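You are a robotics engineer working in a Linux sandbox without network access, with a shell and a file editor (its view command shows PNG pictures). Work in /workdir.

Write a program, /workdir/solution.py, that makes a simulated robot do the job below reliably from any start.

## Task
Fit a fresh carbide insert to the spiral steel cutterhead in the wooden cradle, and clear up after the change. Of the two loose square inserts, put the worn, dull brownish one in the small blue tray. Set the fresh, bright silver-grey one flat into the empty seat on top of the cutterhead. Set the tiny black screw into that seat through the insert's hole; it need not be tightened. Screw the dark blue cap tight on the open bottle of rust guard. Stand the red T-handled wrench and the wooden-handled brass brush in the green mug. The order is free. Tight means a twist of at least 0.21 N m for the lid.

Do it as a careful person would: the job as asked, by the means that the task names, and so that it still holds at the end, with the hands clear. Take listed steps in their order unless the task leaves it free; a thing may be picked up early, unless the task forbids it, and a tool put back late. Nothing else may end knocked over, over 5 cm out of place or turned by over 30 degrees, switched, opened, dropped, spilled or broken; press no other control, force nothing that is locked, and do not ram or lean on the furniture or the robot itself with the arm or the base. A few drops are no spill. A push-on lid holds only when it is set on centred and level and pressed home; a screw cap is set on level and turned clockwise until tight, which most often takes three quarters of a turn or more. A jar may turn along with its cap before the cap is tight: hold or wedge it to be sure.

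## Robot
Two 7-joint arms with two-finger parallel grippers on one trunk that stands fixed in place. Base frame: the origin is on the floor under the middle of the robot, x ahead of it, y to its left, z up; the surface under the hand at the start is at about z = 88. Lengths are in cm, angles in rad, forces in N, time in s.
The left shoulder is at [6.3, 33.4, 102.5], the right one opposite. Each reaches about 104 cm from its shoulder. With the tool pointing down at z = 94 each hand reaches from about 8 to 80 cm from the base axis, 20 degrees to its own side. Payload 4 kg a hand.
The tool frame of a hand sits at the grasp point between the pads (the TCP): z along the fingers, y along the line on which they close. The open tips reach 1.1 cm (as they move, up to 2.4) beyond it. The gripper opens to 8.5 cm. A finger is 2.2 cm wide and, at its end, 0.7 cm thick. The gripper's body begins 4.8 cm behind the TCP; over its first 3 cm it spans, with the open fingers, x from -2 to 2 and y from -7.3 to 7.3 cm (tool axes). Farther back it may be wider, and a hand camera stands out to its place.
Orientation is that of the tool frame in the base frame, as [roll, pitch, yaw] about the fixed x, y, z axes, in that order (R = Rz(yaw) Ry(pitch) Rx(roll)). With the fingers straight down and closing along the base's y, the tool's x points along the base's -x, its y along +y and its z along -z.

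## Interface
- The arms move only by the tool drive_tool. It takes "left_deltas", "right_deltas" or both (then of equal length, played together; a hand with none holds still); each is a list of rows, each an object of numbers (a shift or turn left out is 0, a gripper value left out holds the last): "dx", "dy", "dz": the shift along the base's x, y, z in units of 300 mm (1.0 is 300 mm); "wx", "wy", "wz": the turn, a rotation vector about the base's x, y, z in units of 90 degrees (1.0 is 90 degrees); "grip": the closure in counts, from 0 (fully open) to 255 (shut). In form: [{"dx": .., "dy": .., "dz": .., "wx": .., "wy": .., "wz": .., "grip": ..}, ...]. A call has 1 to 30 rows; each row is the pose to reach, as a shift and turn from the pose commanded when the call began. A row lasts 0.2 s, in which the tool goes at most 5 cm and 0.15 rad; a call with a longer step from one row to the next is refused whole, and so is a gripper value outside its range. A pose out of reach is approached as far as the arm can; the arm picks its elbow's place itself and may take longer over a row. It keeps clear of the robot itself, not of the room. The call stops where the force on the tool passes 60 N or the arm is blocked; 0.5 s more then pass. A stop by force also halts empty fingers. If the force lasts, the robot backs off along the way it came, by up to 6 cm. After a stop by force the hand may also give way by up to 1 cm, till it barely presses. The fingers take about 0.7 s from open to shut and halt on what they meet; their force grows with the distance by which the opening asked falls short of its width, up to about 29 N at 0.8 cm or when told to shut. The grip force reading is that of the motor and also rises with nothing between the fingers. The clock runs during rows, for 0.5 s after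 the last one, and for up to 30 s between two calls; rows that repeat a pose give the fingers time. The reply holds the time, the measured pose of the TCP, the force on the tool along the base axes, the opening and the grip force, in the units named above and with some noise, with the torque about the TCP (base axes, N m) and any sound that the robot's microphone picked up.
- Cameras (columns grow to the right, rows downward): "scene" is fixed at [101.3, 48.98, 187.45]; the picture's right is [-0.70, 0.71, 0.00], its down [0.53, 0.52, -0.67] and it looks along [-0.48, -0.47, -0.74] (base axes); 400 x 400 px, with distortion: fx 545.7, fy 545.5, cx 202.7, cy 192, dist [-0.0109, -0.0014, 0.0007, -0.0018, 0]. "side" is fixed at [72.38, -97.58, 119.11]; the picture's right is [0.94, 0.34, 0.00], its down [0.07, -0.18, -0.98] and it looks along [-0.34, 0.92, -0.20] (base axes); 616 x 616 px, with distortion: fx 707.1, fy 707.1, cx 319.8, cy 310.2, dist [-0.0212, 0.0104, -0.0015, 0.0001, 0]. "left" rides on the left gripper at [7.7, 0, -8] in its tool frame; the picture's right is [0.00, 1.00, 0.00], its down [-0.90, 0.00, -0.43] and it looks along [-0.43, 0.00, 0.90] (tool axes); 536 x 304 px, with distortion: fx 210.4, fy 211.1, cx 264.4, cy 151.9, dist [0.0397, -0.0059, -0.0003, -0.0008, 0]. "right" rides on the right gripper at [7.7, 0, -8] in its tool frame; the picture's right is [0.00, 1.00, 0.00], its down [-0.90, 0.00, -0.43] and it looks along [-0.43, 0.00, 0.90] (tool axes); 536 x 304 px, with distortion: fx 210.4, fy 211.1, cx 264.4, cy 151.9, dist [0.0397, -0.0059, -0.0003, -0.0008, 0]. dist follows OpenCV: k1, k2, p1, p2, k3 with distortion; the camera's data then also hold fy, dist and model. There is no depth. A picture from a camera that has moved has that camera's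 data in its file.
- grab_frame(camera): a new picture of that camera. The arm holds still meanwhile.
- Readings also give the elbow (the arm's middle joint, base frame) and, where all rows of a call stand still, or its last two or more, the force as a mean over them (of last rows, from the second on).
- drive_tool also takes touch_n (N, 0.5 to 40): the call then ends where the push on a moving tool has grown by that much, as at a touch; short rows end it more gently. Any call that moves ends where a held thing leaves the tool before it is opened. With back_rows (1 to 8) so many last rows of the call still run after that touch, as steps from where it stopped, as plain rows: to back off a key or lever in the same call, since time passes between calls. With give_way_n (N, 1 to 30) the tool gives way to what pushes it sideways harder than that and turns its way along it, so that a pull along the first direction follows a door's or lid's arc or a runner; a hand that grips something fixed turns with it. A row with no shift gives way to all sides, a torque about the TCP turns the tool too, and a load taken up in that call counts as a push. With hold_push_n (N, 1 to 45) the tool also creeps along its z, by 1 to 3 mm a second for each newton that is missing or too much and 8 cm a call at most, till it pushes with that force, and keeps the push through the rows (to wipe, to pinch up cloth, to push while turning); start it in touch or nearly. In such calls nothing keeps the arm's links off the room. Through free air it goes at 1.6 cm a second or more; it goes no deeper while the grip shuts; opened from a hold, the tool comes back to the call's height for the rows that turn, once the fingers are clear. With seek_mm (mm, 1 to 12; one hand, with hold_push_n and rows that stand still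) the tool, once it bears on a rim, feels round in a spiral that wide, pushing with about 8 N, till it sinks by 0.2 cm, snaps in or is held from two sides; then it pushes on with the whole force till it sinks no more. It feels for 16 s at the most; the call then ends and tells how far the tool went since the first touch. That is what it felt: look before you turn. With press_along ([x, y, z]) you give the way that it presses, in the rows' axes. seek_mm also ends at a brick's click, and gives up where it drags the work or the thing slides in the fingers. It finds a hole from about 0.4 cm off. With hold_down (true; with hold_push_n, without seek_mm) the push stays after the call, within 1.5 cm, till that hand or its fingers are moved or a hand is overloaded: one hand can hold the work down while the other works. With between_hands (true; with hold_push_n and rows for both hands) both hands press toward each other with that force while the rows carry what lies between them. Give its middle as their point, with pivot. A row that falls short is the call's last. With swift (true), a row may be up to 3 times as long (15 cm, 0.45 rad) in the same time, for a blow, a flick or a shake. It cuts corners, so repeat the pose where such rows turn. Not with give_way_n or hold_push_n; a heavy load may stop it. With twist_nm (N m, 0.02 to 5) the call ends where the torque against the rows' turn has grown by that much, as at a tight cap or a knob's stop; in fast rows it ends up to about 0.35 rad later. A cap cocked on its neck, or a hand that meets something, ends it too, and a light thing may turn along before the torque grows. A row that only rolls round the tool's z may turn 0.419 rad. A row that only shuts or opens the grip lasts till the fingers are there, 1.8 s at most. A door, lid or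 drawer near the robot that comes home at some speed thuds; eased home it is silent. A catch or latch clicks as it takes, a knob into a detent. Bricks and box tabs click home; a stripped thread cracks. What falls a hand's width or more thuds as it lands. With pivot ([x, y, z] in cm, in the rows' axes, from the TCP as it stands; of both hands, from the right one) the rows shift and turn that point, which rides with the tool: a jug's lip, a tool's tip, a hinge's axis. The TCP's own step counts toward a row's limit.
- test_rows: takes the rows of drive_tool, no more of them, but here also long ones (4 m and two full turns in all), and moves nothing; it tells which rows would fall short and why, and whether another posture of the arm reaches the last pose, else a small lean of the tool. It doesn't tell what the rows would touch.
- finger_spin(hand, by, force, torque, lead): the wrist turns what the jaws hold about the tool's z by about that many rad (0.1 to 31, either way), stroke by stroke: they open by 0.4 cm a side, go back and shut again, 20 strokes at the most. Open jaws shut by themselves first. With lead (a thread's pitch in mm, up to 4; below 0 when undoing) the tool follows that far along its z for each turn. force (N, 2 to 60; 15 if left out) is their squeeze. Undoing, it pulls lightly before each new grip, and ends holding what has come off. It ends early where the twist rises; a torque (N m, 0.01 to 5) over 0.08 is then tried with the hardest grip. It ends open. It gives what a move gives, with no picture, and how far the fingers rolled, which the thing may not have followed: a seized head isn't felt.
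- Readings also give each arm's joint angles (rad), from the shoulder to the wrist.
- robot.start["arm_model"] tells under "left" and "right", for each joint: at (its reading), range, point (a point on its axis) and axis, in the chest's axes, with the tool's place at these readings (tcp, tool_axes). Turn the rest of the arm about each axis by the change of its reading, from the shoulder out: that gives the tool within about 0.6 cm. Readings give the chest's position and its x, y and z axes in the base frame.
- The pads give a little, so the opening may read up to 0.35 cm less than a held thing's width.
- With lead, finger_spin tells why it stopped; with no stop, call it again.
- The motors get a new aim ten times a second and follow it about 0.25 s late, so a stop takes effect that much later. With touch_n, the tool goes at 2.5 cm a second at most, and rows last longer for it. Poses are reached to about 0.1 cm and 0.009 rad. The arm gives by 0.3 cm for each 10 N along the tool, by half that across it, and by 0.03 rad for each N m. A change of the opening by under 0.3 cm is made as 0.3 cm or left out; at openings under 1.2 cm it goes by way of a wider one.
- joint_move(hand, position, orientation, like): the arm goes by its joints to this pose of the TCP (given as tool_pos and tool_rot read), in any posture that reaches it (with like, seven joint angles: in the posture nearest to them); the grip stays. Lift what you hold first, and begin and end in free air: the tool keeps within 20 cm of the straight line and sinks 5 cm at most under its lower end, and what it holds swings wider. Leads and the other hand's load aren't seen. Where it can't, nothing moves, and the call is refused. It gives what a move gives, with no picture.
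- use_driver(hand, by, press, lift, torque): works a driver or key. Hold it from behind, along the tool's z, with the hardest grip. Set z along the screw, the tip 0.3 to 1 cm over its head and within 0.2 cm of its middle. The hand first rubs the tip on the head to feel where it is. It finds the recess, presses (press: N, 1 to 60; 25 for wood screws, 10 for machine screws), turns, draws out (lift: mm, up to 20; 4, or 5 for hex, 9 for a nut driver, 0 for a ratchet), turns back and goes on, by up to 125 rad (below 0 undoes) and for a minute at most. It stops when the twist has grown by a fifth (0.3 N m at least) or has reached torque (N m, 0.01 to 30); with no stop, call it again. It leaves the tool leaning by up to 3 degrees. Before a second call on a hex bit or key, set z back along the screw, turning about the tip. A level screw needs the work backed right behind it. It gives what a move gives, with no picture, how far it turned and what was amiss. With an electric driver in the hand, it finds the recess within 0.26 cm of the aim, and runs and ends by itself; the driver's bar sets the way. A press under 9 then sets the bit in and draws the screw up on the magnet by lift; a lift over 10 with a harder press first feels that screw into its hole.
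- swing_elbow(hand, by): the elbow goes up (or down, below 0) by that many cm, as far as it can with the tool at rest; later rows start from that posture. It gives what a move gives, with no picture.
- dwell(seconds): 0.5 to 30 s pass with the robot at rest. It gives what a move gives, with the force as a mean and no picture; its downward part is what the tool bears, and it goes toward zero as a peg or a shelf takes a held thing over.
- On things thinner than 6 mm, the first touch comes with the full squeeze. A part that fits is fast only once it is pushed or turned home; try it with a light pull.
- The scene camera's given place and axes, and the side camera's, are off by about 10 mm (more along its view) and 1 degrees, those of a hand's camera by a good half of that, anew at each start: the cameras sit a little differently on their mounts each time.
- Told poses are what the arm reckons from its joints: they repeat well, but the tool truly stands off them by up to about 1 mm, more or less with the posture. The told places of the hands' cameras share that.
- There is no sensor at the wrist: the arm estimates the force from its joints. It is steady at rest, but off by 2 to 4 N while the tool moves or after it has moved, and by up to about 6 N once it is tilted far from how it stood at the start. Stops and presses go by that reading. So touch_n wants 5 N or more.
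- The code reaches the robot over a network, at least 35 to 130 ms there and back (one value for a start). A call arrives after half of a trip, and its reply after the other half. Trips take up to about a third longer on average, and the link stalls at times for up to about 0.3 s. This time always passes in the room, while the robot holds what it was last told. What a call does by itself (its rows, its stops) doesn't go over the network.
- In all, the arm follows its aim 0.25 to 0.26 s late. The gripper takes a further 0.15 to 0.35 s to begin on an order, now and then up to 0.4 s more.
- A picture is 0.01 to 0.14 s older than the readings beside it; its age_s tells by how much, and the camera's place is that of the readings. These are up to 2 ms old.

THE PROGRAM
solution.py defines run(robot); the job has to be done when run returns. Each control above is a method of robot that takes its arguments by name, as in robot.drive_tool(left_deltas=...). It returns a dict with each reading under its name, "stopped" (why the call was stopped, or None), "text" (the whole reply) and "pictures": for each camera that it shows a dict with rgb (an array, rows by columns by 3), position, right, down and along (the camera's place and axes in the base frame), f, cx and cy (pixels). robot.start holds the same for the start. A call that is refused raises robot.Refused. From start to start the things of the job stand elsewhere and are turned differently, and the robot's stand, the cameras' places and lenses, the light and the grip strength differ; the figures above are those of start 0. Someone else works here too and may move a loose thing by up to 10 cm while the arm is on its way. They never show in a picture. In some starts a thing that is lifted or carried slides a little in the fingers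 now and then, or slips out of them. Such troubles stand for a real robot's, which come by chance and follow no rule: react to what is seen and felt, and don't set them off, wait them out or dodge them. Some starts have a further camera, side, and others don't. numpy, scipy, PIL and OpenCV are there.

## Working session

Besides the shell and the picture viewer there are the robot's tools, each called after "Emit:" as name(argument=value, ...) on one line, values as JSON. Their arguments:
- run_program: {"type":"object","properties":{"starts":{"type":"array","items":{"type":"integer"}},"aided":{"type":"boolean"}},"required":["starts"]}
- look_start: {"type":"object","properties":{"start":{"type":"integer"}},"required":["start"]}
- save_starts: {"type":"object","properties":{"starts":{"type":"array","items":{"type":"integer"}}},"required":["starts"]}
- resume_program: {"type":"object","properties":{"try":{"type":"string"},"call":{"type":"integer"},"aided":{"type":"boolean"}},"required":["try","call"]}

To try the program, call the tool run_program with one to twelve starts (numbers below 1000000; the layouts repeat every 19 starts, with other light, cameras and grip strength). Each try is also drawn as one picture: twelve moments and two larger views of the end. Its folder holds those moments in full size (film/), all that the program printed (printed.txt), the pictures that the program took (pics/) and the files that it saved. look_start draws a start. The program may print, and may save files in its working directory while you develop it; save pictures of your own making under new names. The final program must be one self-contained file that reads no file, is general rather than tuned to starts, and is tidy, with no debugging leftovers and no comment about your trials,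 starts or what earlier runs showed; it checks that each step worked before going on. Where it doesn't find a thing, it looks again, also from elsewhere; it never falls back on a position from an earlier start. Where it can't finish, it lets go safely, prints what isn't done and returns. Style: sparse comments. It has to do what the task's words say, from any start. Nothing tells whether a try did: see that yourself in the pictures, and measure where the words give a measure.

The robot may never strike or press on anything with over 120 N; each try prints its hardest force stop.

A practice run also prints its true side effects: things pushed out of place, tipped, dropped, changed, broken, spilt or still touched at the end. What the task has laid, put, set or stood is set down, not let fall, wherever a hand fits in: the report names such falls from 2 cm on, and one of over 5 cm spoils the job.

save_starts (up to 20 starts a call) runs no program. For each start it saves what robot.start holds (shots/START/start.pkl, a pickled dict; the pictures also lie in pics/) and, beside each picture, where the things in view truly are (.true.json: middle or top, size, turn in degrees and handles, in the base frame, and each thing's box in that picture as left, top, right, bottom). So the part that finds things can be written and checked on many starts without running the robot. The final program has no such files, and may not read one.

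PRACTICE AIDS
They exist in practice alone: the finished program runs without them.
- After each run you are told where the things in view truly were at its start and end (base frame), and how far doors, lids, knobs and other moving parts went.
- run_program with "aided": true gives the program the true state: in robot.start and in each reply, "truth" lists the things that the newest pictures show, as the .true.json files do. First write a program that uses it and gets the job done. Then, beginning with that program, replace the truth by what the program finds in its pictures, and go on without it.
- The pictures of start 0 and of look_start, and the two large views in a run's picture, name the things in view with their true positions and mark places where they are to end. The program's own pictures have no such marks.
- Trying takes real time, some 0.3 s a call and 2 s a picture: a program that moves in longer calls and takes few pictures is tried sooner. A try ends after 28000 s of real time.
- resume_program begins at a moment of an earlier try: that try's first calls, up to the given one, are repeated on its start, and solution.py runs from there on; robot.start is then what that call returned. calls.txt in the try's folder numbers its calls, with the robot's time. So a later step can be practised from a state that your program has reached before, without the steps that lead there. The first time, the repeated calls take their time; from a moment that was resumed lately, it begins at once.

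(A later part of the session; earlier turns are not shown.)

```bash
cd /workdir && cat src/c_arm.py src/d_view.py src/f_cell.py
```

```text
class Arm:
    """Motion of one arm and its gripper."""

    def __init__(self, cell, side):
        self.cell, self.side, self.sign = cell, side, 1 if side == "left" else -1
        self.chain = Chain(cell.state, side)
        self.load, self.held, self.other = NOTHING, None, None
        first = View(cell.state["pictures"][side])
        self.mount = compose(invert(self.pose), (first.position, Rotation.from_matrix(first.axes).as_matrix()))

    def read(self, name):
        return np.array(self.cell.state[f"{self.side}_{name}"], float)

    @property
    def pose(self):
        return self.read("tool_pos"), Rotation.from_euler("xyz", self.read("tool_rot")).as_matrix()

    @property
    def opening(self):
        return float(self.read("opening"))

    @property
    def squeeze(self):
        return float(self.read("finger_force"))

    def look(self):
        return View(self.cell.call("grab_frame", camera=self.side)["pictures"][self.side], self)

    def eye_pose(self, eye, R):
        """The tool pose that puts the camera at eye."""
        return np.asarray(eye, float) - R @ self.mount[0], R

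    def play(self, poses, width=None, **options):
        """Drive through poses; returns why the arm stopped, or None."""
        p0, R0 = self.pose
        for first in range(0, len(poses), 30):
            part = poses[first:first + 30]
            rows = [dict(zip(("dx", "dy", "dz", "wx", "wy", "wz"),
                             np.r_[(p - p0) / 30, turn_vector(R @ R0.T) / (PI / 2)].tolist())) for p, R in part]
            if width is not None:
                for row in rows:
                    row["grip"] = float(np.clip(255 * (1 - width / WIDE), 0, 255))
            reply = self.cell.call("drive_tool", **{f"{self.side}_deltas": rows}, **options)
            if reply["stopped"] or "out of reach" in reply["text"]:
                return reply["stopped"] or "out of reach"
            p0, R0 = part[-1]
        return None

    def grip(self, width, rows=1, **options):
        self.play([self.pose] * rows, width, **options)

    def line(self, goal, pace=4.0, **options):
        """Go straight to goal; a stop on the way is trouble."""
        for _ in range(3):
            stop = self.play(sweep(self.pose, goal, pace) + [goal], **options)
            if not stop:
                return
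            if "held thing" not in stop:
                break
            if self.held:
                self.cell.check_load(self)
        raise Trouble(f"{self.side} arm: {stop}")

    def feel(self, shift, pace=0.1, force=6.0):
        """Shift the tool until it touches; returns whether it did."""
        p, R = self.pose
        stop = self.play(sweep((p, R), (p + shift, R), pace), touch_n=force)
        if stop and "reach" in stop:
            raise Trouble(f"{self.side} arm: {stop}")
        return bool(stop)

    def settle(self, goal, within=0.06):
        """Come to goal closely; very short moves are not made, so each correction goes by way of a hop."""
        self.line(goal, 1.0)
        for _ in range(4):
            if apart(self.pose[0], goal[0]) < within and abs(self.pose[0][2] - goal[0][2]) < 2 * within:
                break
            self.play([raised(goal, 0.3)] * 2 + [goal] * 2)

    def balls(self, poses, elbows, width, load):
        """For each pose, the balls of the hand, the forearm and the load."""
        hand = hand_balls(width)
        shares = np.array([0.2, 0.4, 0.6, 0.8, 1.0])[:, None]
        return np.array([np.vstack([
            placed(hand, pose), np.c_[self.chain.wrist(pose) * (1 - shares) + elbow * shares, np.full(5, 5.0)],
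            placed(load, pose)]) for pose, elbow in zip(poses, elbows)])

    def body(self):
        elbow, shares = self.read("elbow"), np.linspace(0, 0.8, 5)[:, None]
        upper = np.c_[self.chain.shoulder * (1 - shares) + elbow * shares, np.full(5, 6.0)]
        balls = self.balls([self.pose], [elbow], self.opening, self.load)[0]
        return np.vstack([balls[:FINGER_BALLS:2] + [0, 0, 0, 0.5], balls[FINGER_BALLS:], upper])

    def room(self, poses, elbows, width, load, skip=(), company=True):
        """For each pose, the least distance to the things on the bench and to the other arm."""
        balls = self.balls(poses, elbows, width, load)
        gaps = self.cell.distance(balls[..., :3], skip) - balls[..., 3]
        bulk = slice(FINGER_BALLS, balls.shape[1] - len(load))
        gaps[:, bulk] = np.minimum(gaps[:, bulk], 3 * (balls[:, bulk, 2] - balls[:, bulk, 3] - CLUTTER + 1.0))
        if company:
            gaps = np.minimum(gaps, cloud(self.other.body())(balls[..., :3]) - balls[..., 3] - 1.0)
        return gaps.min(1)

    def ease(self, poses, width, load=NOTHING, skip=(), want=1.5, company=False):
        """How well the arm can stand at these poses: 1 with room to spare, below 0 if it cannot."""
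        found = [self.chain.posture(pose) for pose in poses]
        if any(posture is None for posture in found):
            return -9.0
        slack = min(self.chain.slack(q) for q, _ in found)
        if slack < 0.05:
            return slack - 5.0
        room = self.room(poses, [elbow for _, elbow in found], width, load, skip, company).min()
        return min((slack - 0.05) / 0.4, room / want, 1.0) + 0.05 * min(slack, 1.0)

    def lifted(self, pose, z):
        """The pose at least as high as z, drawn toward the shoulder as far as the reach asks."""
        p, R = at_height(pose[0], max(z, pose[0][2])), pose[1]
        inward = unit(at_height(self.chain.shoulder - self.chain.wrist(pose), 0))
        limit = min(self.chain.upper + self.chain.fore - 2.5, max(norm(self.chain.wrist(pose) - self.chain.shoulder), 68))
        for _ in range(40):
            if norm(self.chain.wrist((p, R)) - self.chain.shoulder) <= limit + 0.01 or p[2] == pose[0][2]:
                break
            p = p + inward
        return p, R

    def route(self, q, start, goal, pace, skip):
        """The lowest path with room to spare, else the best one; returns its merit, poses and last joint angles."""
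        choice = (-99.0, [], q)
        hand = np.vstack([hand_balls(self.opening)[:FINGER_BALLS], self.load])
        ends = [self.room([pose], [self.chain.shoulder + UP * 40], self.opening, self.load, skip)[0] for pose in (start, goal)]
        for z in (BENCH + 8, BENCH + 14, BENCH + 18, BENCH + 23, BENCH + 29, BENCH + 36, BENCH + 43):
            top, over = self.lifted(start, z), self.lifted(goal, z)
            rise = [pose for a, b in self.stairs(start, top) for pose in sweep(a, b, 0.7 * pace)]
            fall = [pose for b, a in self.stairs(goal, over)[::-1] for pose in sweep(a, b, 0.7 * pace)]
            across = self.chain.glide(top, over, pace) or sweep(top, over, pace)
            path = rise + across + fall
            end, slack, elbows = self.chain.follow(q, path)
            if len(elbows) < len(path):
                continue
            wanted = np.r_[np.full(len(rise), min(0.8, ends[0] - 0.4)), np.full(len(across), 2.5),
                           np.full(len(fall), min(0.8, ends[1] - 0.4))]
            for pose, end_room in zip((start, goal), ends):
                gone = np.array([norm(p - pose[0]) + 8 * norm(R - pose[1]) for p, R in path])
                wanted = np.minimum(wanted, min(1.0, end_room - 0.4) + 0.15 * gone)
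            spare = (self.room(path, elbows, self.opening, self.load, skip) - wanted).min()
            lowest = min((lambda b: (b[:, 2] - b[:, 3]).min())(placed(hand, pose)) for pose in across)
            merit = min(spare, 20 * (slack - 0.03), lowest - CLUTTER - 0.3)
            if merit > choice[0]:
                choice = merit, path, end
            if merit >= 0:
                break
        return choice

    @staticmethod
    def stairs(low, high):
        """Legs from a pose to its lifted one, straight up at first."""
        climb = high[0][2] - low[0][2]
        if climb < 0.01:
            return []
        if apart(low[0], high[0]) < 0.01 or climb < 3:
            return [(low, high)]
        return [(low, raised(low, 2.5)), (raised(low, 2.5), high)]

    def leap(self, pose):
        """Go by the joints into the tidy posture; returns whether the robot agreed."""
        found = self.chain.posture(pose)
        try:
            return found is not None and not self.cell.call(
                "joint_move", hand=self.side, position=pose[0].tolist(), like=found[0].tolist(),
                orientation=Rotation.from_matrix(pose[1]).as_euler("xyz").tolist())["stopped"]
        except self.cell.robot.Refused:
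            return False

    def tidy(self, q, pose):
        found = self.chain.posture(pose)
        return found is not None and abs(q[2]) < 0.8 and abs(q[6] - found[0][6]) < 1.6

    def reset(self, pace=4.0):
        """Rise to free air and take the tidy posture there."""
        home = at_height(self.chain.shoulder + heading(self.sign * 0.2) * 38, BENCH + 36), attitude(self.sign * 0.2)
        top = self.lifted(self.pose, BENCH + 34)
        self.play([pose for a, b in self.stairs(self.pose, top) for pose in sweep(a, b, pace)] or [top])
        if not self.leap(home):
            self.play(self.route(self.read("joint angles"), self.pose, home, pace, ())[1] or [self.pose])
            self.leap(home)

    def can_go(self, goal):
        return self.route(self.read("joint angles"), self.pose, goal, 4.0, ())[0] > -0.3

    def go(self, goal, pace=4.0, skip=()):
        """Travel to goal clear of everything known."""
        fresh = False
        for _ in range(5):
            merit, path, q = self.route(self.read("joint angles"), self.pose, goal, pace, skip)
            untidy = not self.held and not self.other.held and not self.tidy(q, goal)
            if (merit < -0.3 or untidy) and not fresh:
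                self.reset(pace)
                fresh = True
                continue
            if merit < -1.0:
                break
            stop = self.play(path + [goal])
            if not stop:
                if norm(self.pose[0] - goal[0]) > 0.3:
                    self.line(goal)
                return
            if "held thing" in stop:
                if self.held:
                    self.cell.check_load(self)
            elif fresh or "reach" not in stop:
                raise Trouble(f"{self.side} arm: {stop}")
        raise Trouble(f"the {self.side} arm finds no way there")

    def make_way(self):
        if not self.held:
            self.park()

    def park(self):
        goal = at_height(self.chain.shoulder + heading(self.sign * 0.8) * 34, BENCH + 34), attitude(self.sign * 0.8)
        if norm(self.pose[0] - goal[0]) > 2:
            self.go(goal)


class View:
    """A picture with the pose of its camera."""

    def __init__(self, picture, arm=None):
        self.rgb = np.ascontiguousarray(picture["rgb"])
        self.focal = np.array([picture["f"], picture.get("fy", picture["f"])], float)
        self.middle = np.array([picture["cx"], picture["cy"]], float)
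        self.dist = np.array(picture.get("dist", np.zeros(5)), float)
        self.position = np.array(picture["position"], float)
        self.axes = np.array([picture["right"], picture["down"], picture["along"]], float).T
        self.tool = self.opening = None
        if arm:
            self.tool, self.opening = arm.pose, arm.opening
            self.mount(arm.mount)

    def mount(self, mount):
        self.position, self.axes = compose(self.tool, mount)

    def distort(self, x, y):
        k1, k2, p1, p2, k3 = self.dist
        r2 = np.minimum(x * x + y * y, 3.0)
        gain = 1 + r2 * (k1 + r2 * (k2 + r2 * k3))
        return (x * gain + 2 * p1 * x * y + p2 * (r2 + 2 * x * x),
                y * gain + 2 * p2 * x * y + p1 * (r2 + 2 * y * y))

    def project(self, points):
        c = (np.asarray(points, float) - self.position) @ self.axes
        depth = np.maximum(c[..., 2], 1e-2)
        return np.stack(self.distort(c[..., 0] / depth, c[..., 1] / depth), -1) * self.focal + self.middle

    def rays(self, pixels):
        goal = (np.asarray(pixels, float) - self.middle) / self.focal
        xy = goal
        for _ in range(6):
            xy = xy + goal - np.stack(self.distort(xy[..., 0], xy[..., 1]), -1)
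        return np.concatenate([xy, np.ones_like(xy[..., :1])], -1) @ self.axes.T

    def hit(self, pixels, z):
        rays = self.rays(pixels)
        return self.position + rays * ((z - self.position[2]) / np.minimum(rays[..., 2:], -1e-3))


class Cell:
    """The robot and what it knows of the bench."""

    def __init__(self, robot):
        self.robot, self.state = robot, dict(robot.start)
        self.arms = right, left = Arm(self, "right"), Arm(self, "left")
        right.other, left.other = left, right
        self.spots = {}
        self.shapes = {"robot": [post(np.array([-6.0, 0, 0]), 4.0, 250),
                                 *(post(arm.chain.shoulder, 6.0, arm.chain.shoulder[2] + 5) for arm in self.arms)]}

    def call(self, name, **arguments):
        reply = getattr(self.robot, name)(**arguments)
        if "time_s" in reply:
            self.state.update(reply)
        return reply

    def note(self, name, spot):
        self.spots[name], self.shapes[name] = spot, shapes_of(name, spot)
        return spot

    def forget(self, name):
        self.spots.pop(name, None)
        self.shapes.pop(name, None)

    def distance(self, points, skip=(), only=None):
        names = [name for name in self.shapes if name not in skip and (only is None or name in only)]
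        return np.min([shape(points) for name in names for shape in self.shapes[name]], axis=0)

    def sweep_bench(self, arm):
        views = []
        arm.other.park()
        for i, (x, y) in enumerate(((36, 48), (60, 38), (36, 26), (62, 16), (36, 4), (60, -4))):
            if i % 3 == 0:
                arm.grip(2.3 if i else WIDE)
            arm.go(arm.eye_pose([x, y * arm.sign, BENCH + 33], attitude(-arm.sign * PI / 2, 0.44)))
            views.append(arm.look())
        return views

    def survey(self):
        for arm in self.arms:
            arm.reset()
        self.digest({arm: self.sweep_bench(arm) for arm in self.arms[::-1]})

    def look_at(self, point, far, arm=None, unlike=()):
        """Aim a camera at point from about this far, from another side than the views in unlike; returns its arm."""
        options = []
        for each in [arm] if arm else [each for each in self.arms if not each.held]:
            here = each.pose
            for yaw, lean in product(around(12), (0.15, 0.45, 0.8)):
                R = attitude(yaw, lean)
                gaze = R @ each.mount[1] @ unit([0, -0.15, 1])
                pose = each.eye_pose(point - gaze * far, R)
                cost = norm(pose[0] - here[0]) / 150 + norm(turn_vector(R @ here[1].T)) / 12 + 0.2 * abs(lean - 0.3)
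                cost += sum(max(0.0, 0.6 - norm(unit(point - view.position) - gaze)) for view in unlike)
                ease = each.ease([pose], each.opening, each.load, want=4.0, company=bool(each.other.held))
                options.append((min(ease, 1.0) - cost, each, pose))
        options = ranked(option for option in options if option[0] > -1.5)[:8]
        if not options:
            raise Trouble("no way to look there")
        arm = options[0][1]
        arm.other.make_way()
        poses = [pose for _, each, pose in options if each is arm]
        arm.go(next((pose for pose in poses if arm.can_go(pose)), poses[0]))
        return arm

    def find(self, name):
        if name not in self.spots:
            self.search(name)
        return self.spots[name]

    def check_load(self, arm):
        """Where the held thing sits in the fingers; its loss is trouble."""
        name = arm.held.name
        seen = self.in_hand(name, arm)
        if seen is None:
            self.lost[name] = arm.pose[0]
            arm.held, arm.load = None, NOTHING
            raise Trouble(f"the {name} slipped out")
        return seen
```

```bash
cd /workdir && cat src/g_job.py src/x_dev.py src/y_truth.py
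```

```text
Plan = namedtuple("Plan", "score arm pose width direct name spot")
TIPS_DOWN = BENCH + 2.38
OPENINGS = {"worn": 2.3, "fresh": 2.3, "screw": 1.9, "cap": 4.6}
RELEASES = {"worn": 2.3, "fresh": 1.9, "screw": 1.5, "cap": 5.0, "wrench": 1.4, "brush": 4.5}


def rod_grasps(name, spot):
    """Ways to grip a lying tool: (TCP pose in its frame, opening, whether it can be stood up from there)."""
    def grasp(point, R, width, thick):
        corners = np.array([(x, y, fingertip(thick) - 0.4) for x in (-0.7, 0.7) for y in (-1, 1)]) * [1, width / 2 + 0.7, 1]
        low = (corners @ R[2]).min() - 0.4
        return np.array(point) + R[:, 2] * (0.2 - RODS[name].high - low) / R[2, 2], R

    for flip in (0, PI):
        if name == "wrench":
            for (x, tilt), roll in product(((7.6, 0.68), (7.85, 0.56)), (0, 0.15, -0.15)):
                R = turn([roll, 0, 0]) @ turn([0, tilt, 0]) @ attitude(flip)
                yield grasp((x, 0, 0), R, 2.0, 0.55), 2.0, True
            for tilt in (0, -0.3, -0.6):
                yield grasp((7.0, 0, 0), turn([0, tilt, 0]) @ attitude(flip), 2.0, 0.55), 2.0, False
            for y, tilt in product((-2.4, 2.4), (0, 0.35, -0.35, 0.65, -0.65)):
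                yield grasp((11, y, 0), turn([tilt, 0, 0]) @ attitude(flip + PI / 2), 3.6, 2.0), 3.6, False
        else:
            for x, tilt, roll in product((14.0, 17.5), (0.65, 0.45, 0.25, 0.0), (0, 0.22, -0.22)):
                R = turn([roll, 0, 0]) @ turn([0, tilt, 0]) @ attitude(flip)
                yield grasp((x, 0, 0), R, 2.3, 1.1), 2.3, True


class Job(Cell):
    """The steps of the job."""

    def __init__(self, robot):
        super().__init__(robot)
        self.lost = {}

    def goal_poses(self, name):
        """Tool poses at which a small thing can be set into its place."""
        if name == "worn":
            tray = self.find("tray")
            return [(at_height(tray.p, TIPS_DOWN + 0.3), attitude(tray.yaw + a)) for a in around(8)]
        if name == "cap":
            return [(self.find("bottle").p + UP * 2, attitude(a)) for a in around(8)]
        seat = self.find("seat")
        return [(seat.p + UP * 2.6, attitude(seat.yaw + a)) for a in (PI / 2, -PI / 2)]

    def goal_pose(self, name, arm):
        skip = {"worn": "tray", "cap": "bottle"}.get(name, "seat"), name
        return best((arm.ease([pose, raised(pose, 4)], OPENINGS[name], skip=skip), pose) for pose in self.goal_poses(name))

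    def plan_small(self, name, spot):
        plans, width = [], OPENINGS[name]
        for arm in self.arms:
            there = self.goal_pose(name, arm)[0]
            if name == "cap":
                there = min(there, self.holds(arm.other)[0][0])
            for yaw, lean in product(spot.yaw + around(4 if name in ("worn", "fresh") else 16), (0, 0.22, -0.22, 0.42, -0.42)):
                R = attitude(yaw, lean)
                corner = R @ [-0.6 * np.sign(lean), 0, TIPS_DOWN - BENCH - 0.5]
                pose = at_height(spot.p, BENCH + 0.5) - corner, R
                here = arm.ease([pose, backed(pose, 3), raised(backed(pose, 3), 2.5)], width, skip=(name,))
                direct = there > -1 and not lean
                score = here + 0.5 * min(there, 1.1) if direct else min(here, 0.6) - 0.3 - 0.3 * abs(lean) - (there < -1)
                plans.append(Plan(score, arm, pose, width, direct, name, spot))
        return best(plans)

    def holds(self, arm, company=False):
        """Poses for a hand round the bottle, each with its ease, the best first."""
        bottle = self.find("bottle")
        poses = [(at_height(bottle.p, BENCH + high), attitude(yaw, PI / 2 - slant))
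                 for yaw in around(24) for high, slant in ((7.5, 0.25), (7.0, 0.42))]
        return ranked((arm.ease([pose, backed(pose, 6), backed(pose, 11)], WIDE, NOTHING, ("bottle", "cap"), 3.0, company), pose)
                      for pose in poses)

    def stand_frame(self, name, balls, facing):
        """Where to stand a tool for a hand that points along facing: (room on the way down, frame)."""
        floor, ahead = at_height(self.find("mug").p, BENCH + MUG_FLOOR + 0.2), heading(facing)
        upright = np.array([UP, np.cross(-ahead, UP), -ahead]).T
        if name == "wrench":
            return 1.0, (floor - ahead * 3.0 + upright[:, 1] * 0.8, turn(np.cross(UP, ahead) * 0.54) @ upright)
        section = balls[balls[:, 0] < 1.0]
        middle = upright @ [0, (balls[:, 1].max() + balls[:, 1].min()) / 2, 0]
        feet = (floor - middle + heading(around(18)) * np.arange(0.3, 2.2, 0.3)[:, None, None]).reshape(-1, 1, 1, 3)
        passing = feet + np.outer(np.arange(0, 12, 0.6), UP)[:, None] + section[:, :3] @ upright.T
        rooms = (self.distance(passing, only=("mug", "wrench")) - section[:, 3]).min((1, 2))
        return rooms.max(), (feet[rooms.argmax(), 0, 0], upright)

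    def plan_stand(self, name, arm, grip, balls):
        """The best tool pose for standing up a tool that is held at grip (the TCP in its frame)."""
        options = []
        for facing in around(24):
            pose = compose((self.find("mug").p - UP * 8.6, np.array([UP, np.cross(UP, heading(facing)), -heading(facing)]).T), grip)
            if name == "brush" and min(arm.chain.comfort(pose), arm.chain.comfort(raised(pose, 12))) < 0:
                continue
            room, frame = self.stand_frame(name, balls, facing)
            pose = compose(frame, grip)
            poses = [raised(pose, by) for by in (0, 4, 8, 12)] + [backed(pose, by) for by in (1.5, 3, 7)]
            ease = arm.ease(poses, RELEASES[name], skip=(name,), want=0.25 if name == "wrench" else 1.5)
            options.append((ease - 1.5 * max(0.0, 0.7 - room), pose))
        return best(options or [(-9.0, None)])

    def plan_rod(self, name, spot):
        plans = []
        for arm, (grip, width, direct) in product(self.arms, rod_grasps(name, spot)):
            pose = compose(rod_frame(spot), grip)
            ease = arm.ease([pose, backed(pose, 3), raised(backed(pose, 3), 3)], width, skip=(name,), want=1.0)
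            plans.append(Plan(ease, arm, pose, width, direct, name, spot))
        plans = ranked(plans)
        options = [plans[0]._replace(score=plans[0].score - 1.5, direct=False)]
        for plan in [plan for plan in plans if plan.direct and plan.score > 0]:
            if plan.score <= best(options).score:
                break
            grip = compose(invert(rod_frame(spot)), plan.pose)
            options.append(plan._replace(score=min(plan.score, self.plan_stand(name, plan.arm, grip, rod_balls(name, spot))[0])))
            if options[-1].score > 0.8:
                break
        return best(options)

    def plan(self, name, spot):
        return (self.plan_rod if name in RODS else self.plan_small)(name, spot)

    def approach(self, name):
        """Bring a hand close over a thing, looking again as it comes; returns the plan to grip it."""
        for _ in range(6):
            plan = self.plan(name, self.find(name))
            if plan.score < -2.2:
                break
            arm = plan.arm
            grip = compose(invert(rod_frame(plan.spot)), plan.pose)
            arm.other.park()
            arm.grip(plan.width)
            arm.go(raised(backed(plan.pose, 3), 2.5))
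            for high in (3.0, 1.8):
                seen = self.sight(name, arm)
                if seen is None or apart(seen.p, plan.spot.p) > 1.2:
                    break
                seen = seen._replace(yaw=plan.spot.yaw + wrap(seen.yaw - plan.spot.yaw, SYMMETRY[name]))
                if abs(seen.yaw - plan.spot.yaw) > 0.3:
                    break
                plan = plan._replace(spot=seen, pose=compose(rod_frame(seen), grip))
                if high < 2:
                    return plan
                arm.line(backed(plan.pose, 2.0), 1.5)
            arm.line(raised(arm.pose, 3))
        raise Trouble(f"no way to get at the {name}")

    def squeeze_lightly(self, arm, size, ask, least, **options):
        """Close on a tiny part with little force: a hard grip shoots it out."""
        floor = arm.pose[0][2]
        for _ in range(7):
            arm.grip(size + 0.4, 4, **options)
            arm.grip(ask, 4, **options)
            if least < arm.squeeze < 12 or arm.pose[0][2] > floor + 0.17:
                return
            ask += 0.02 if arm.squeeze >= 12 else -0.02

    def take(self, name):
        """Grip a thing and lift it a little; returns the plan it is held by."""
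        plan = self.approach(name)
        arm, pose = plan.arm, plan.pose
        if name in ("worn", "fresh"):
            arm.settle(raised(pose, 0.5))
            arm.feel(-UP * 1.2)
            self.squeeze_lightly(arm, INSERT_SIDE - 0.05, INSERT_SIDE - 0.08, 3.0, hold_push_n=5)
        elif name == "screw":
            arm.settle(raised(pose, 0.28))
            self.squeeze_lightly(arm, SCREW_WIDE, SCREW_WIDE - 0.1, 0.8)
        else:
            arm.settle(raised(pose, 0.25 if name == "cap" else 0.1), 0.1)
            arm.grip(0.0)
        arm.held = plan._replace(pose=(at_height(pose[0], arm.pose[0][2]), pose[1]))
        if name in RODS:
            arm.load = placed(rod_balls(name, plan.spot), compose(invert(pose), rod_frame(plan.spot)))
        self.forget(name)
        arm.line(raised(pose, 3.0), 0.5)
        self.check_load(arm)
        return arm

    def let_go(self, arm, width=None):
        arm.grip(width or RELEASES[arm.held.name], 3)
        arm.held, arm.load = None, NOTHING

    def lay_down(self, arm, spot):
        """Set the held thing on the bench as it lay before."""
        held = arm.held
        pose = compose(rod_frame(spot), compose(invert(rod_frame(held.spot)), held.pose))
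        arm.go(raised(pose, 2.0))
        arm.line(raised(pose, 0.6), 0.7)
        arm.feel(-UP * 1.0)
        self.let_go(arm, held.width)
        arm.line(raised(backed(pose, 3), 2), 1.0)
        self.note(held.name, spot)

    def relay_spot(self, arm):
        """A bare place within this arm's reach from which the held thing can be taken to its goal."""
        held = arm.held
        grip = compose(invert(rod_frame(held.spot)), held.pose)
        body = rod_balls(held.name, held.spot) if held.name in RODS else np.array([[0, 0, 0.5, 2.0]])
        options = []
        for x, y, yaw in product(range(30, 72, 3), range(-45, 46, 3), around(8) if held.name in RODS else [held.spot.yaw]):
            spot = held.spot._replace(p=np.array([x, y, held.spot.p[2]]), yaw=yaw)
            balls = placed(body, rod_frame(spot))
            room = (self.distance(balls[:, :3]) - balls[:, 3]).min()
            if room > 1.2:
                ease = arm.ease([compose(rod_frame(spot), grip)], held.width)
                if ease > 0.3:
                    options.append((min(room, 3.5) - 0.04 * apart(spot.p, held.spot.p), spot))
        for _, spot in ranked(options):
            plan = self.plan(held.name, spot)
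            if plan.direct and plan.score > 0.5:
                return spot
        raise Trouble(f"no place to hand the {held.name} on")

    def fetch(self, name):
        """Take a thing in a grip that can bring it to its goal, by way of the bench if need be."""
        for _ in range(3):
            arm = self.take(name)
            if arm.held.direct:
                return arm
            self.lay_down(arm, self.relay_spot(arm))
        raise Trouble(f"no grip brings the {name} to its place")

    def hover(self, arm, target, high):
        """Carry the held thing over its goal and see the goal there."""
        name = arm.held.name
        for _ in range(4):
            before, (ease, pose) = self.find(target), self.goal_pose(name, arm)
            if ease < -1:
                break
            arm.go(raised(pose, high))
            seen = self.sight(target, arm)
            if seen and apart(seen.p, before.p) < 1.5:
                return pose[0] + seen.p - before.p, turn(UP * wrap(seen.yaw - before.yaw, SYMMETRY[target])) @ pose[1]
        raise Trouble(f"no way to bring the {name} to the {target}")

    def discard_worn(self):
        arm = self.fetch("worn")
        pose = self.hover(arm, "tray", 4.0)
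        self.check_load(arm)
        arm.line(raised(pose, 0.7), 1.0)
        arm.feel(-UP * 1.4)
        self.let_go(arm)
        arm.line(raised(pose, 4.0), 1.0)
        self.confirm("worn", arm)

    def fill_seat(self, name):
        arm = self.fetch(name)
        pose = self.hover(arm, "seat", 3.5)
        arm.line((pose[0] + UP * 3.5 - heading(self.find("seat").yaw) * 5, pose[1]), 1.5)
        self.check_load(arm)
        arm.line(raised(pose, 1.6), 1.0)
        seat, offset = self.sight("seat", arm) or self.find("seat"), self.check_load(arm)
        aim = seat.p + heading(seat.yaw) * (0.11 if name == "fresh" else 0.04) - pose[1] @ offset[0]
        above = at_height(aim, pose[0][2] + 0.55), pose[1]
        for _ in range(4):
            arm.settle(above, 0.05)
            arm.feel(-UP * 1.2, force=5.0)
            if apart(arm.pose[0], aim) < 0.09:
                break
        self.let_go(arm)
        arm.line(raised(pose, 3.0), 0.7)
        self.confirm(name, arm)

    def steady_bottle(self, holder):
        """Close the free hand round the bottle, watched by the hand that hovers over it."""
        holder.grip(WIDE)
        for _ in range(4):
            before, poses = self.find("bottle"), [pose for ease, pose in self.holds(holder, True)[:10] if ease > -0.5]
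            if not poses:
                break
            pose = next((pose for pose in poses if holder.can_go(backed(pose, 11))), poses[0])
            holder.go(backed(pose, 11))
            seen = self.sight("bottle", holder.other)
            if seen and apart(seen.p, before.p) < 1.0:
                pose = pose[0] + seen.p - before.p, pose[1]
                holder.line(pose, 1.5)
                for width in (BOTTLE_WIDE + 0.5, 0.0):
                    holder.grip(width)
                if abs(holder.opening - BOTTLE_WIDE) < 0.8:
                    return pose
                holder.grip(WIDE)
                holder.line(backed(pose, 11), 1.5)
            self.hover(holder.other, "bottle", 7.0)
        raise Trouble("no way to hold the bottle")

    def close_bottle(self):
        arm = self.fetch("cap")
        pose = self.hover(arm, "bottle", 7.0)
        hold = self.steady_bottle(arm.other)
        bottle = self.sight("bottle", arm) or self.find("bottle")
        arm.line((bottle.p + UP * 5.5, pose[1]), 1.0)
        bottle, offset = self.sight("bottle", arm) or bottle, self.check_load(arm)
        arm.settle((at_height(bottle.p - pose[1] @ offset[0], bottle.p[2] + 3.2), pose[1]), 0.08)
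        arm.feel(-UP * 2.5, 0.15)
        self.screw_on(arm)
        self.let_go(arm)
        arm.line(raised(arm.pose, 6), 1.5)
        arm.other.grip(WIDE)
        arm.other.line(backed(hold, 11), 1.5)
        self.confirm("cap", arm)

    def screw_on(self, arm):
        for _ in range(3):
            reply = self.call("finger_spin", hand=arm.side, by=8.0, force=25, torque=0.35, lead=3.0)
            if "twist" in reply["text"]:
                break

    def stand(self, name):
        arm = self.fetch(name)
        balls = rod_balls(name, arm.held.spot)
        for _ in range(4):
            grip = invert(self.check_load(arm))
            before, (ease, pose) = self.find("mug"), self.plan_stand(name, arm, grip, balls)
            if ease < -0.3:
                break
            arm.load = placed(balls, invert(grip))
            inward = unit(at_height(compose(pose, invert(grip))[1][:, 0], 0)) * (0.9 if name == "wrench" else 0.0)
            arm.go((pose[0] + inward + UP * 12, pose[1]))
            self.look_at(before.p, 28, arm.other)
            seen = self.sight("mug", arm.other)
            if seen is None or apart(seen.p, before.p) > 1.0:
                continue
            pose = pose[0] + seen.p - before.p, pose[1]
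            self.check_load(arm)
            arm.line((pose[0] + inward + UP * 11.5, pose[1]), 1.0)
            if not arm.feel(-UP * 9.5, 0.45):
                arm.line(raised(pose, 1.2), 0.5)
                arm.feel(-UP * 2.4, force=12.0 if name == "wrench" else 6.0)
                self.let_go(arm)
                arm.line(backed(pose, 7), 1.0)
                return self.confirm(name, arm)
            arm.line((pose[0] + inward + UP * 12, pose[1]), 1.5)
        raise Trouble(f"no way to stand the {name} in the mug")

    def recover(self):
        """Get the hands into free air and set down what is still held."""
        for arm in self.arms:
            if not arm.held and arm.pose[0][2] < BENCH + 22:
                arm.grip(WIDE if arm.opening > 4.5 else max(arm.opening, 2.3))
                arm.play(sweep(arm.pose, backed(arm.pose, 11 if arm.opening > 6 else 5), 1.5))
        for arm in self.arms:
            for fresh_place in (False, True):
                if arm.held:
                    with suppress(Trouble):
                        arm.other.park()
                        self.lay_down(arm, self.relay_spot(arm) if fresh_place else arm.held.spot)

    def work(self):
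        steps = {"cap": self.close_bottle, "worn": self.discard_worn, "fresh": lambda: self.fill_seat("fresh"),
                 "screw": lambda: self.fill_seat("screw"), "wrench": lambda: self.stand("wrench"),
                 "brush": lambda: self.stand("brush")}
        self.survey()
        done = set()
        for name, step in steps.items():
            for _ in range(3):
                if name in done or name == "screw" and "fresh" not in done:
                    continue
                try:
                    step()
                    done.add(name)
                except Trouble as trouble:
                    print(trouble)
                    self.recover()
        for arm in self.arms:
            arm.park()
        return [name for name in steps if name not in done]


def run(robot):
    left = Job(robot).work()
    print(f"not done: {', '.join(left)}" if left else "all done")
# ---- dev overlay: logging and picture collection
import pickle,time,traceback
LOG=open('log.txt','w')
def log(*a):
    print(*[np.round(x,2) if isinstance(x,(float,np.ndarray)) else x for x in a],file=LOG,flush=True)
DEV=dict(n=0,truth={},views=[],tag='start',cell=None)
TN={'worn':'worn carbide insert','fresh':'carbide insert','screw':'insert screw','tray':'insert tray','seat':'top insert seat_top','cap':'lid','bottle':'rust guard bottle','mug':'mug','wrench':'star wrench','brush':'brass brush'}
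def note_truth(r):
    new={}
    for t in r.get('truth') or []:
        k=t['name']+('_top' if 'top' in t else '')
        if t['name'] in ('bench dog','bench chisel'): k+='%d,%d'%(round(t['centre'][0]/3),round(t['centre'][1]/3))
        new[k]=t
        o=DEV['truth'].get(k)
        if o and 'centre' in t and norm(np.subtract(o['centre'],t['centre']))>0.25 and (DEV['cell'] is None or TN.get(DEV.get('cur'))!=k):
            log('   !! moved',k,o['centre'],'->',t['centre'],'yaw',o['yaw'],t['yaw'],'tilt',t['tilt'])
    DEV['truth'].update(new); return new
_call=Cell.call
def call(self,name,**a):
    DEV['cell']=self
    try: r=_call(self,name,**a)
    except self.robot.Refused as e:
        log('   REFUSED',name,e); raise
    DEV['n']+=1
    DEV['new']=note_truth(r)
    if 'time_s' in r:
        odd=[l[:200] for l in r['text'].split('\n') if l.strip() and (not l.startswith(('left','right','chest','time_s')) or 'reach' in l)]
        odd=[o.replace("; the commanded pose now lies on the row's line, as far along as the tool got",'').replace('the force on the tool changed by as much as was asked','touch') for o in odd]
        if odd and name!='grab_frame': log('   #',DEV['n'],name,r['time_s'],odd)
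    return r
Cell.call=call
_look=Arm.look
def look(self):
    v=_look(self)
    import inspect
    fr=[f.function for f in inspect.stack()[1:6]]
    d={k:x for k,x in v.__dict__.items()}
    d['rgb']=cv2.imencode('.png',v.rgb)[1].tobytes()
    d.update(side=self.side,tag=DEV['tag'],calls=fr,truth=dict(DEV['truth']),seen=list(DEV['new']),n=DEV['n'],held=self.held.name if self.held else None,cur=DEV.get('cur'),index=len(DEV['views']))
    DEV['views'].append(d)
    return v
Arm.look=look
def st(a,tag):
    log(' ',tag,a.side,'#%d'%DEV['n'],'t',a.cell.state['time_s'],a.pose[0],'F',a.read('ft_force'),'open',a.opening,a.squeeze)
def tell(name):
    t=DEV['truth'].get(TN[name],{}); return {k:t[k] for k in ('centre','yaw','tilt','foot_top_z') if k in t}
def wrap_log(cls,fn,after=None):
    f=getattr(cls,fn)
    def g(self,*a,**k):
        t=time.process_time()
        try: r=f(self,*a,**k)
        except Trouble as e:
            log('  TROUBLE in',fn,e); raise
        if after: after(self,r,a,time.process_time()-t)
        return r
    setattr(cls,fn,g)
def step_log(fn,nm=None):
    f=getattr(Job,fn)
    def g(self,*a):
        DEV['cur']=nm or a[0]; log('== step',DEV['cur'],'#%d'%DEV['n'],'t',self.state['time_s'])
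        r=f(self,*a); log('   result',DEV['cur'],tell(DEV['cur'])); return r
    setattr(Job,fn,g)
step_log('close_bottle','cap');step_log('discard_worn','worn');step_log('fill_seat');step_log('stand')
def split_attitude(R):
    axis = np.cross(-UP, R[:, 2])
    swing = unit(axis) * math.atan2(norm(axis), -R[2, 2])
    return swing, bearing((turn(-swing) @ R)[:, 0])
def desc(pose):
    s,y=split_attitude(pose[1]); return f'{np.round(pose[0],1)} yaw {math.degrees(y):.0f} lean {math.degrees(norm(s)):.0f}'
wrap_log(Job,'approach',lambda s,r,a,t:log('  plan',r.name,r.arm.side,float(r.score),r.direct,desc(r.pose),'cpu',t))
wrap_log(Job,'take',lambda s,r,a,t:st(r,'took'))
wrap_log(Job,'relay_spot',lambda s,r,a,t:log('  relay',r.p,math.degrees(r.yaw),'cpu',t))
wrap_log(Job,'steady_bottle',lambda s,r,a,t:(log('  hold',desc(r)),st(a[0],'holding')))
wrap_log(Job,'squeeze_lightly',lambda s,r,a,t:st(a[0],'squeezed'))
wrap_log(Arm,'feel',lambda s,r,a,t:st(s,f'feel {r}'))
wrap_log(Arm,'reset',lambda s,r,a,t:log('  reset',s.side,s.read('joint angles')))
_grip=Arm.grip
def grip(self,width,rows=1,**k):
    _grip(self,width,rows,**k)
    if rows==4 and (width<1.7 and DEV['cur']!='screw' or width<1.2): log('    squeeze',width,self.opening,self.squeeze,self.pose[0][2])
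Arm.grip=grip
_route=Arm.route
def route(self,q,start,goal,*a):
    r=_route(self,q,start,goal,*a)
    if r[0]<0: log('  route merit',self.side,float(r[0]),desc(start),'->',desc(goal))
    return r
Arm.route=route
_run=run
def run(robot):
    note_truth(robot.start)
    try: _run(robot)
    except Exception:
        log(traceback.format_exc()); print(traceback.format_exc()[-600:])
    finally:
        log('end #',DEV['n'],'t',DEV['cell'].state['time_s'],'cpu',time.process_time(),'views',len(DEV['views']))
        pickle.dump((DEV['views'],DEV['truth']),open('views.pkl','wb'))
# ---- dev overlay: perception by truth
def true_spot(name,T=None):
    T=T or DEV['truth']
    t=T.get(TN[name])
    if name=='mug' and t is None:
        t=T['mug_top']; return Spot(at_height(t['top'],BENCH+MUG_TALL),math.radians(t['yaw']))
    if t is None: return None
    c=np.array(t.get('centre',t.get('top')),float); y=math.radians(t['yaw'])
    if name in('worn','fresh'): return Spot(at_height(c,BENCH+INSERT_THICK) if c[2]<88.2 else c+UP*0.12,y)
    if name=='seat': return Spot(at_height(c+[0.04,0,0],BENCH+SEAT_HIGH),y+PI/2)
    if name=='mug':
        return Spot(at_height(c-heading(y)*1.87,BENCH+MUG_TALL),y)
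    if name=='wrench': return Spot(at_height(c+heading(y+PI/2)*6,BENCH+0.97),y-PI/2)
    if name=='brush': return Spot(at_height(c+heading(y)*10-heading(y+PI/2)*0.75,BENCH+0.9),y+PI,0,-1)
    return Spot(at_height(c,t['foot_top_z'][1]),y)
def digest(self,views):
    for n in TN:
        s=true_spot(n)
        if s: self.note(n,s)
    sh=[]
    for k,t in DEV['truth'].items():
        if k in TN.values() or 'top' in t or 'cutterhead' in k or 'tilt' not in t: continue
        half=np.array(t['size'][:2])/2 if t['tilt']<45 else np.array([3.3,3.3])
        sh.append(block(np.array(t['centre']),math.radians(t['yaw']),half,t['foot_top_z'][1]))
    self.shapes['clutter']=sh
def sight(self,name,arm):
    DEV['tag']='sight '+name; arm.look()
    if TN[name] not in DEV['new']:
        log('   (not in view)',name); self.call('grab_frame',camera='scene')
    return self.note(name,true_spot(name))
def search(self,name):
    self.call('grab_frame',camera='scene')
    for arm in self.arms: DEV['tag']='search '+name; arm.look()
    log('  search',name,tell(name))
    t=DEV['truth'][TN[name]]
    if t['foot_top_z'][0]>88.3 or t['foot_top_z'][0]<87 or (name!='brush' and t['tilt']>15): raise Trouble('lies badly')
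    self.note(name,true_spot(name))
def in_hand(self,name,arm):
    DEV['tag']='hand '+name; arm.look()
    t=DEV['truth'][TN[name]]; p,R=arm.pose
    if TN[name] not in DEV['new']: log('   (held, not in view)'); self.call('grab_frame',camera='scene'); t=DEV['truth'][TN[name]]
    c=R.T@(np.array(t['centre'])-p)
    if name in RODS:
        frame=compose(invert(arm.held.pose),rod_frame(arm.held.spot))
        exp=frame[0]+frame[1]@([6,0,0] if name=='wrench' else [10,-0.75,0])
        log('  in hand',name,'off',c-exp,'tilt',t['tilt'],'open',arm.opening)
        return frame if norm(c-exp)<2.5 else None
    log('  in hand',name,c,'tilt',t['tilt'],'open',arm.opening,arm.squeeze)
    return (c*[1,0,0],np.eye(3)) if norm(c)<3 else None
def confirm(self,name,arm):
    DEV['tag']='confirm '+name; arm.look()
    if name in RODS:
        arm.other.look()
        if in_mug(self,name) is None: raise Trouble('not in mug')
    if name=='fresh':
        self.look_at(self.spots['seat'].p,14,arm).look()
def true_frame(name):
    t=DEV['truth'][TN[name]]; c=np.array(t['centre'])
    if name=='wrench':
        out=heading(math.radians(t['yaw'])-PI/2); l=math.radians(90-t['tilt']); d=UP*math.cos(l)+out*math.sin(l); side=np.cross(UP,out)
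        return c-6*d,np.array([d,side,np.cross(d,side)]).T
    return c-UP*10,np.array([UP,[0,1,0],[-1,0,0]]).T
def in_mug(self,name):
    m=self.spots['mug']; DEV['tag']='mug '+name
    self.shapes[name]=[post(m.p,4.0,BENCH+(12.5 if name=='wrench' else 21))]
    vs=[]
    vs.append(self.look_at(m.p,22 if name=='wrench' else 30,unlike=vs).look())
    t=DEV['truth'][TN[name]]; log('   in mug',name,tell(name),'mug',m.p)
    if apart(t['centre'],m.p)>4: 
        self.forget(name); return None
    f=true_frame(name); self.shapes[name]=[cloud(placed(RODS[name].balls,f))]
    return f
for f in (digest,sight,search,in_hand,confirm,in_mug): setattr(Cell,f.__name__,f)
```

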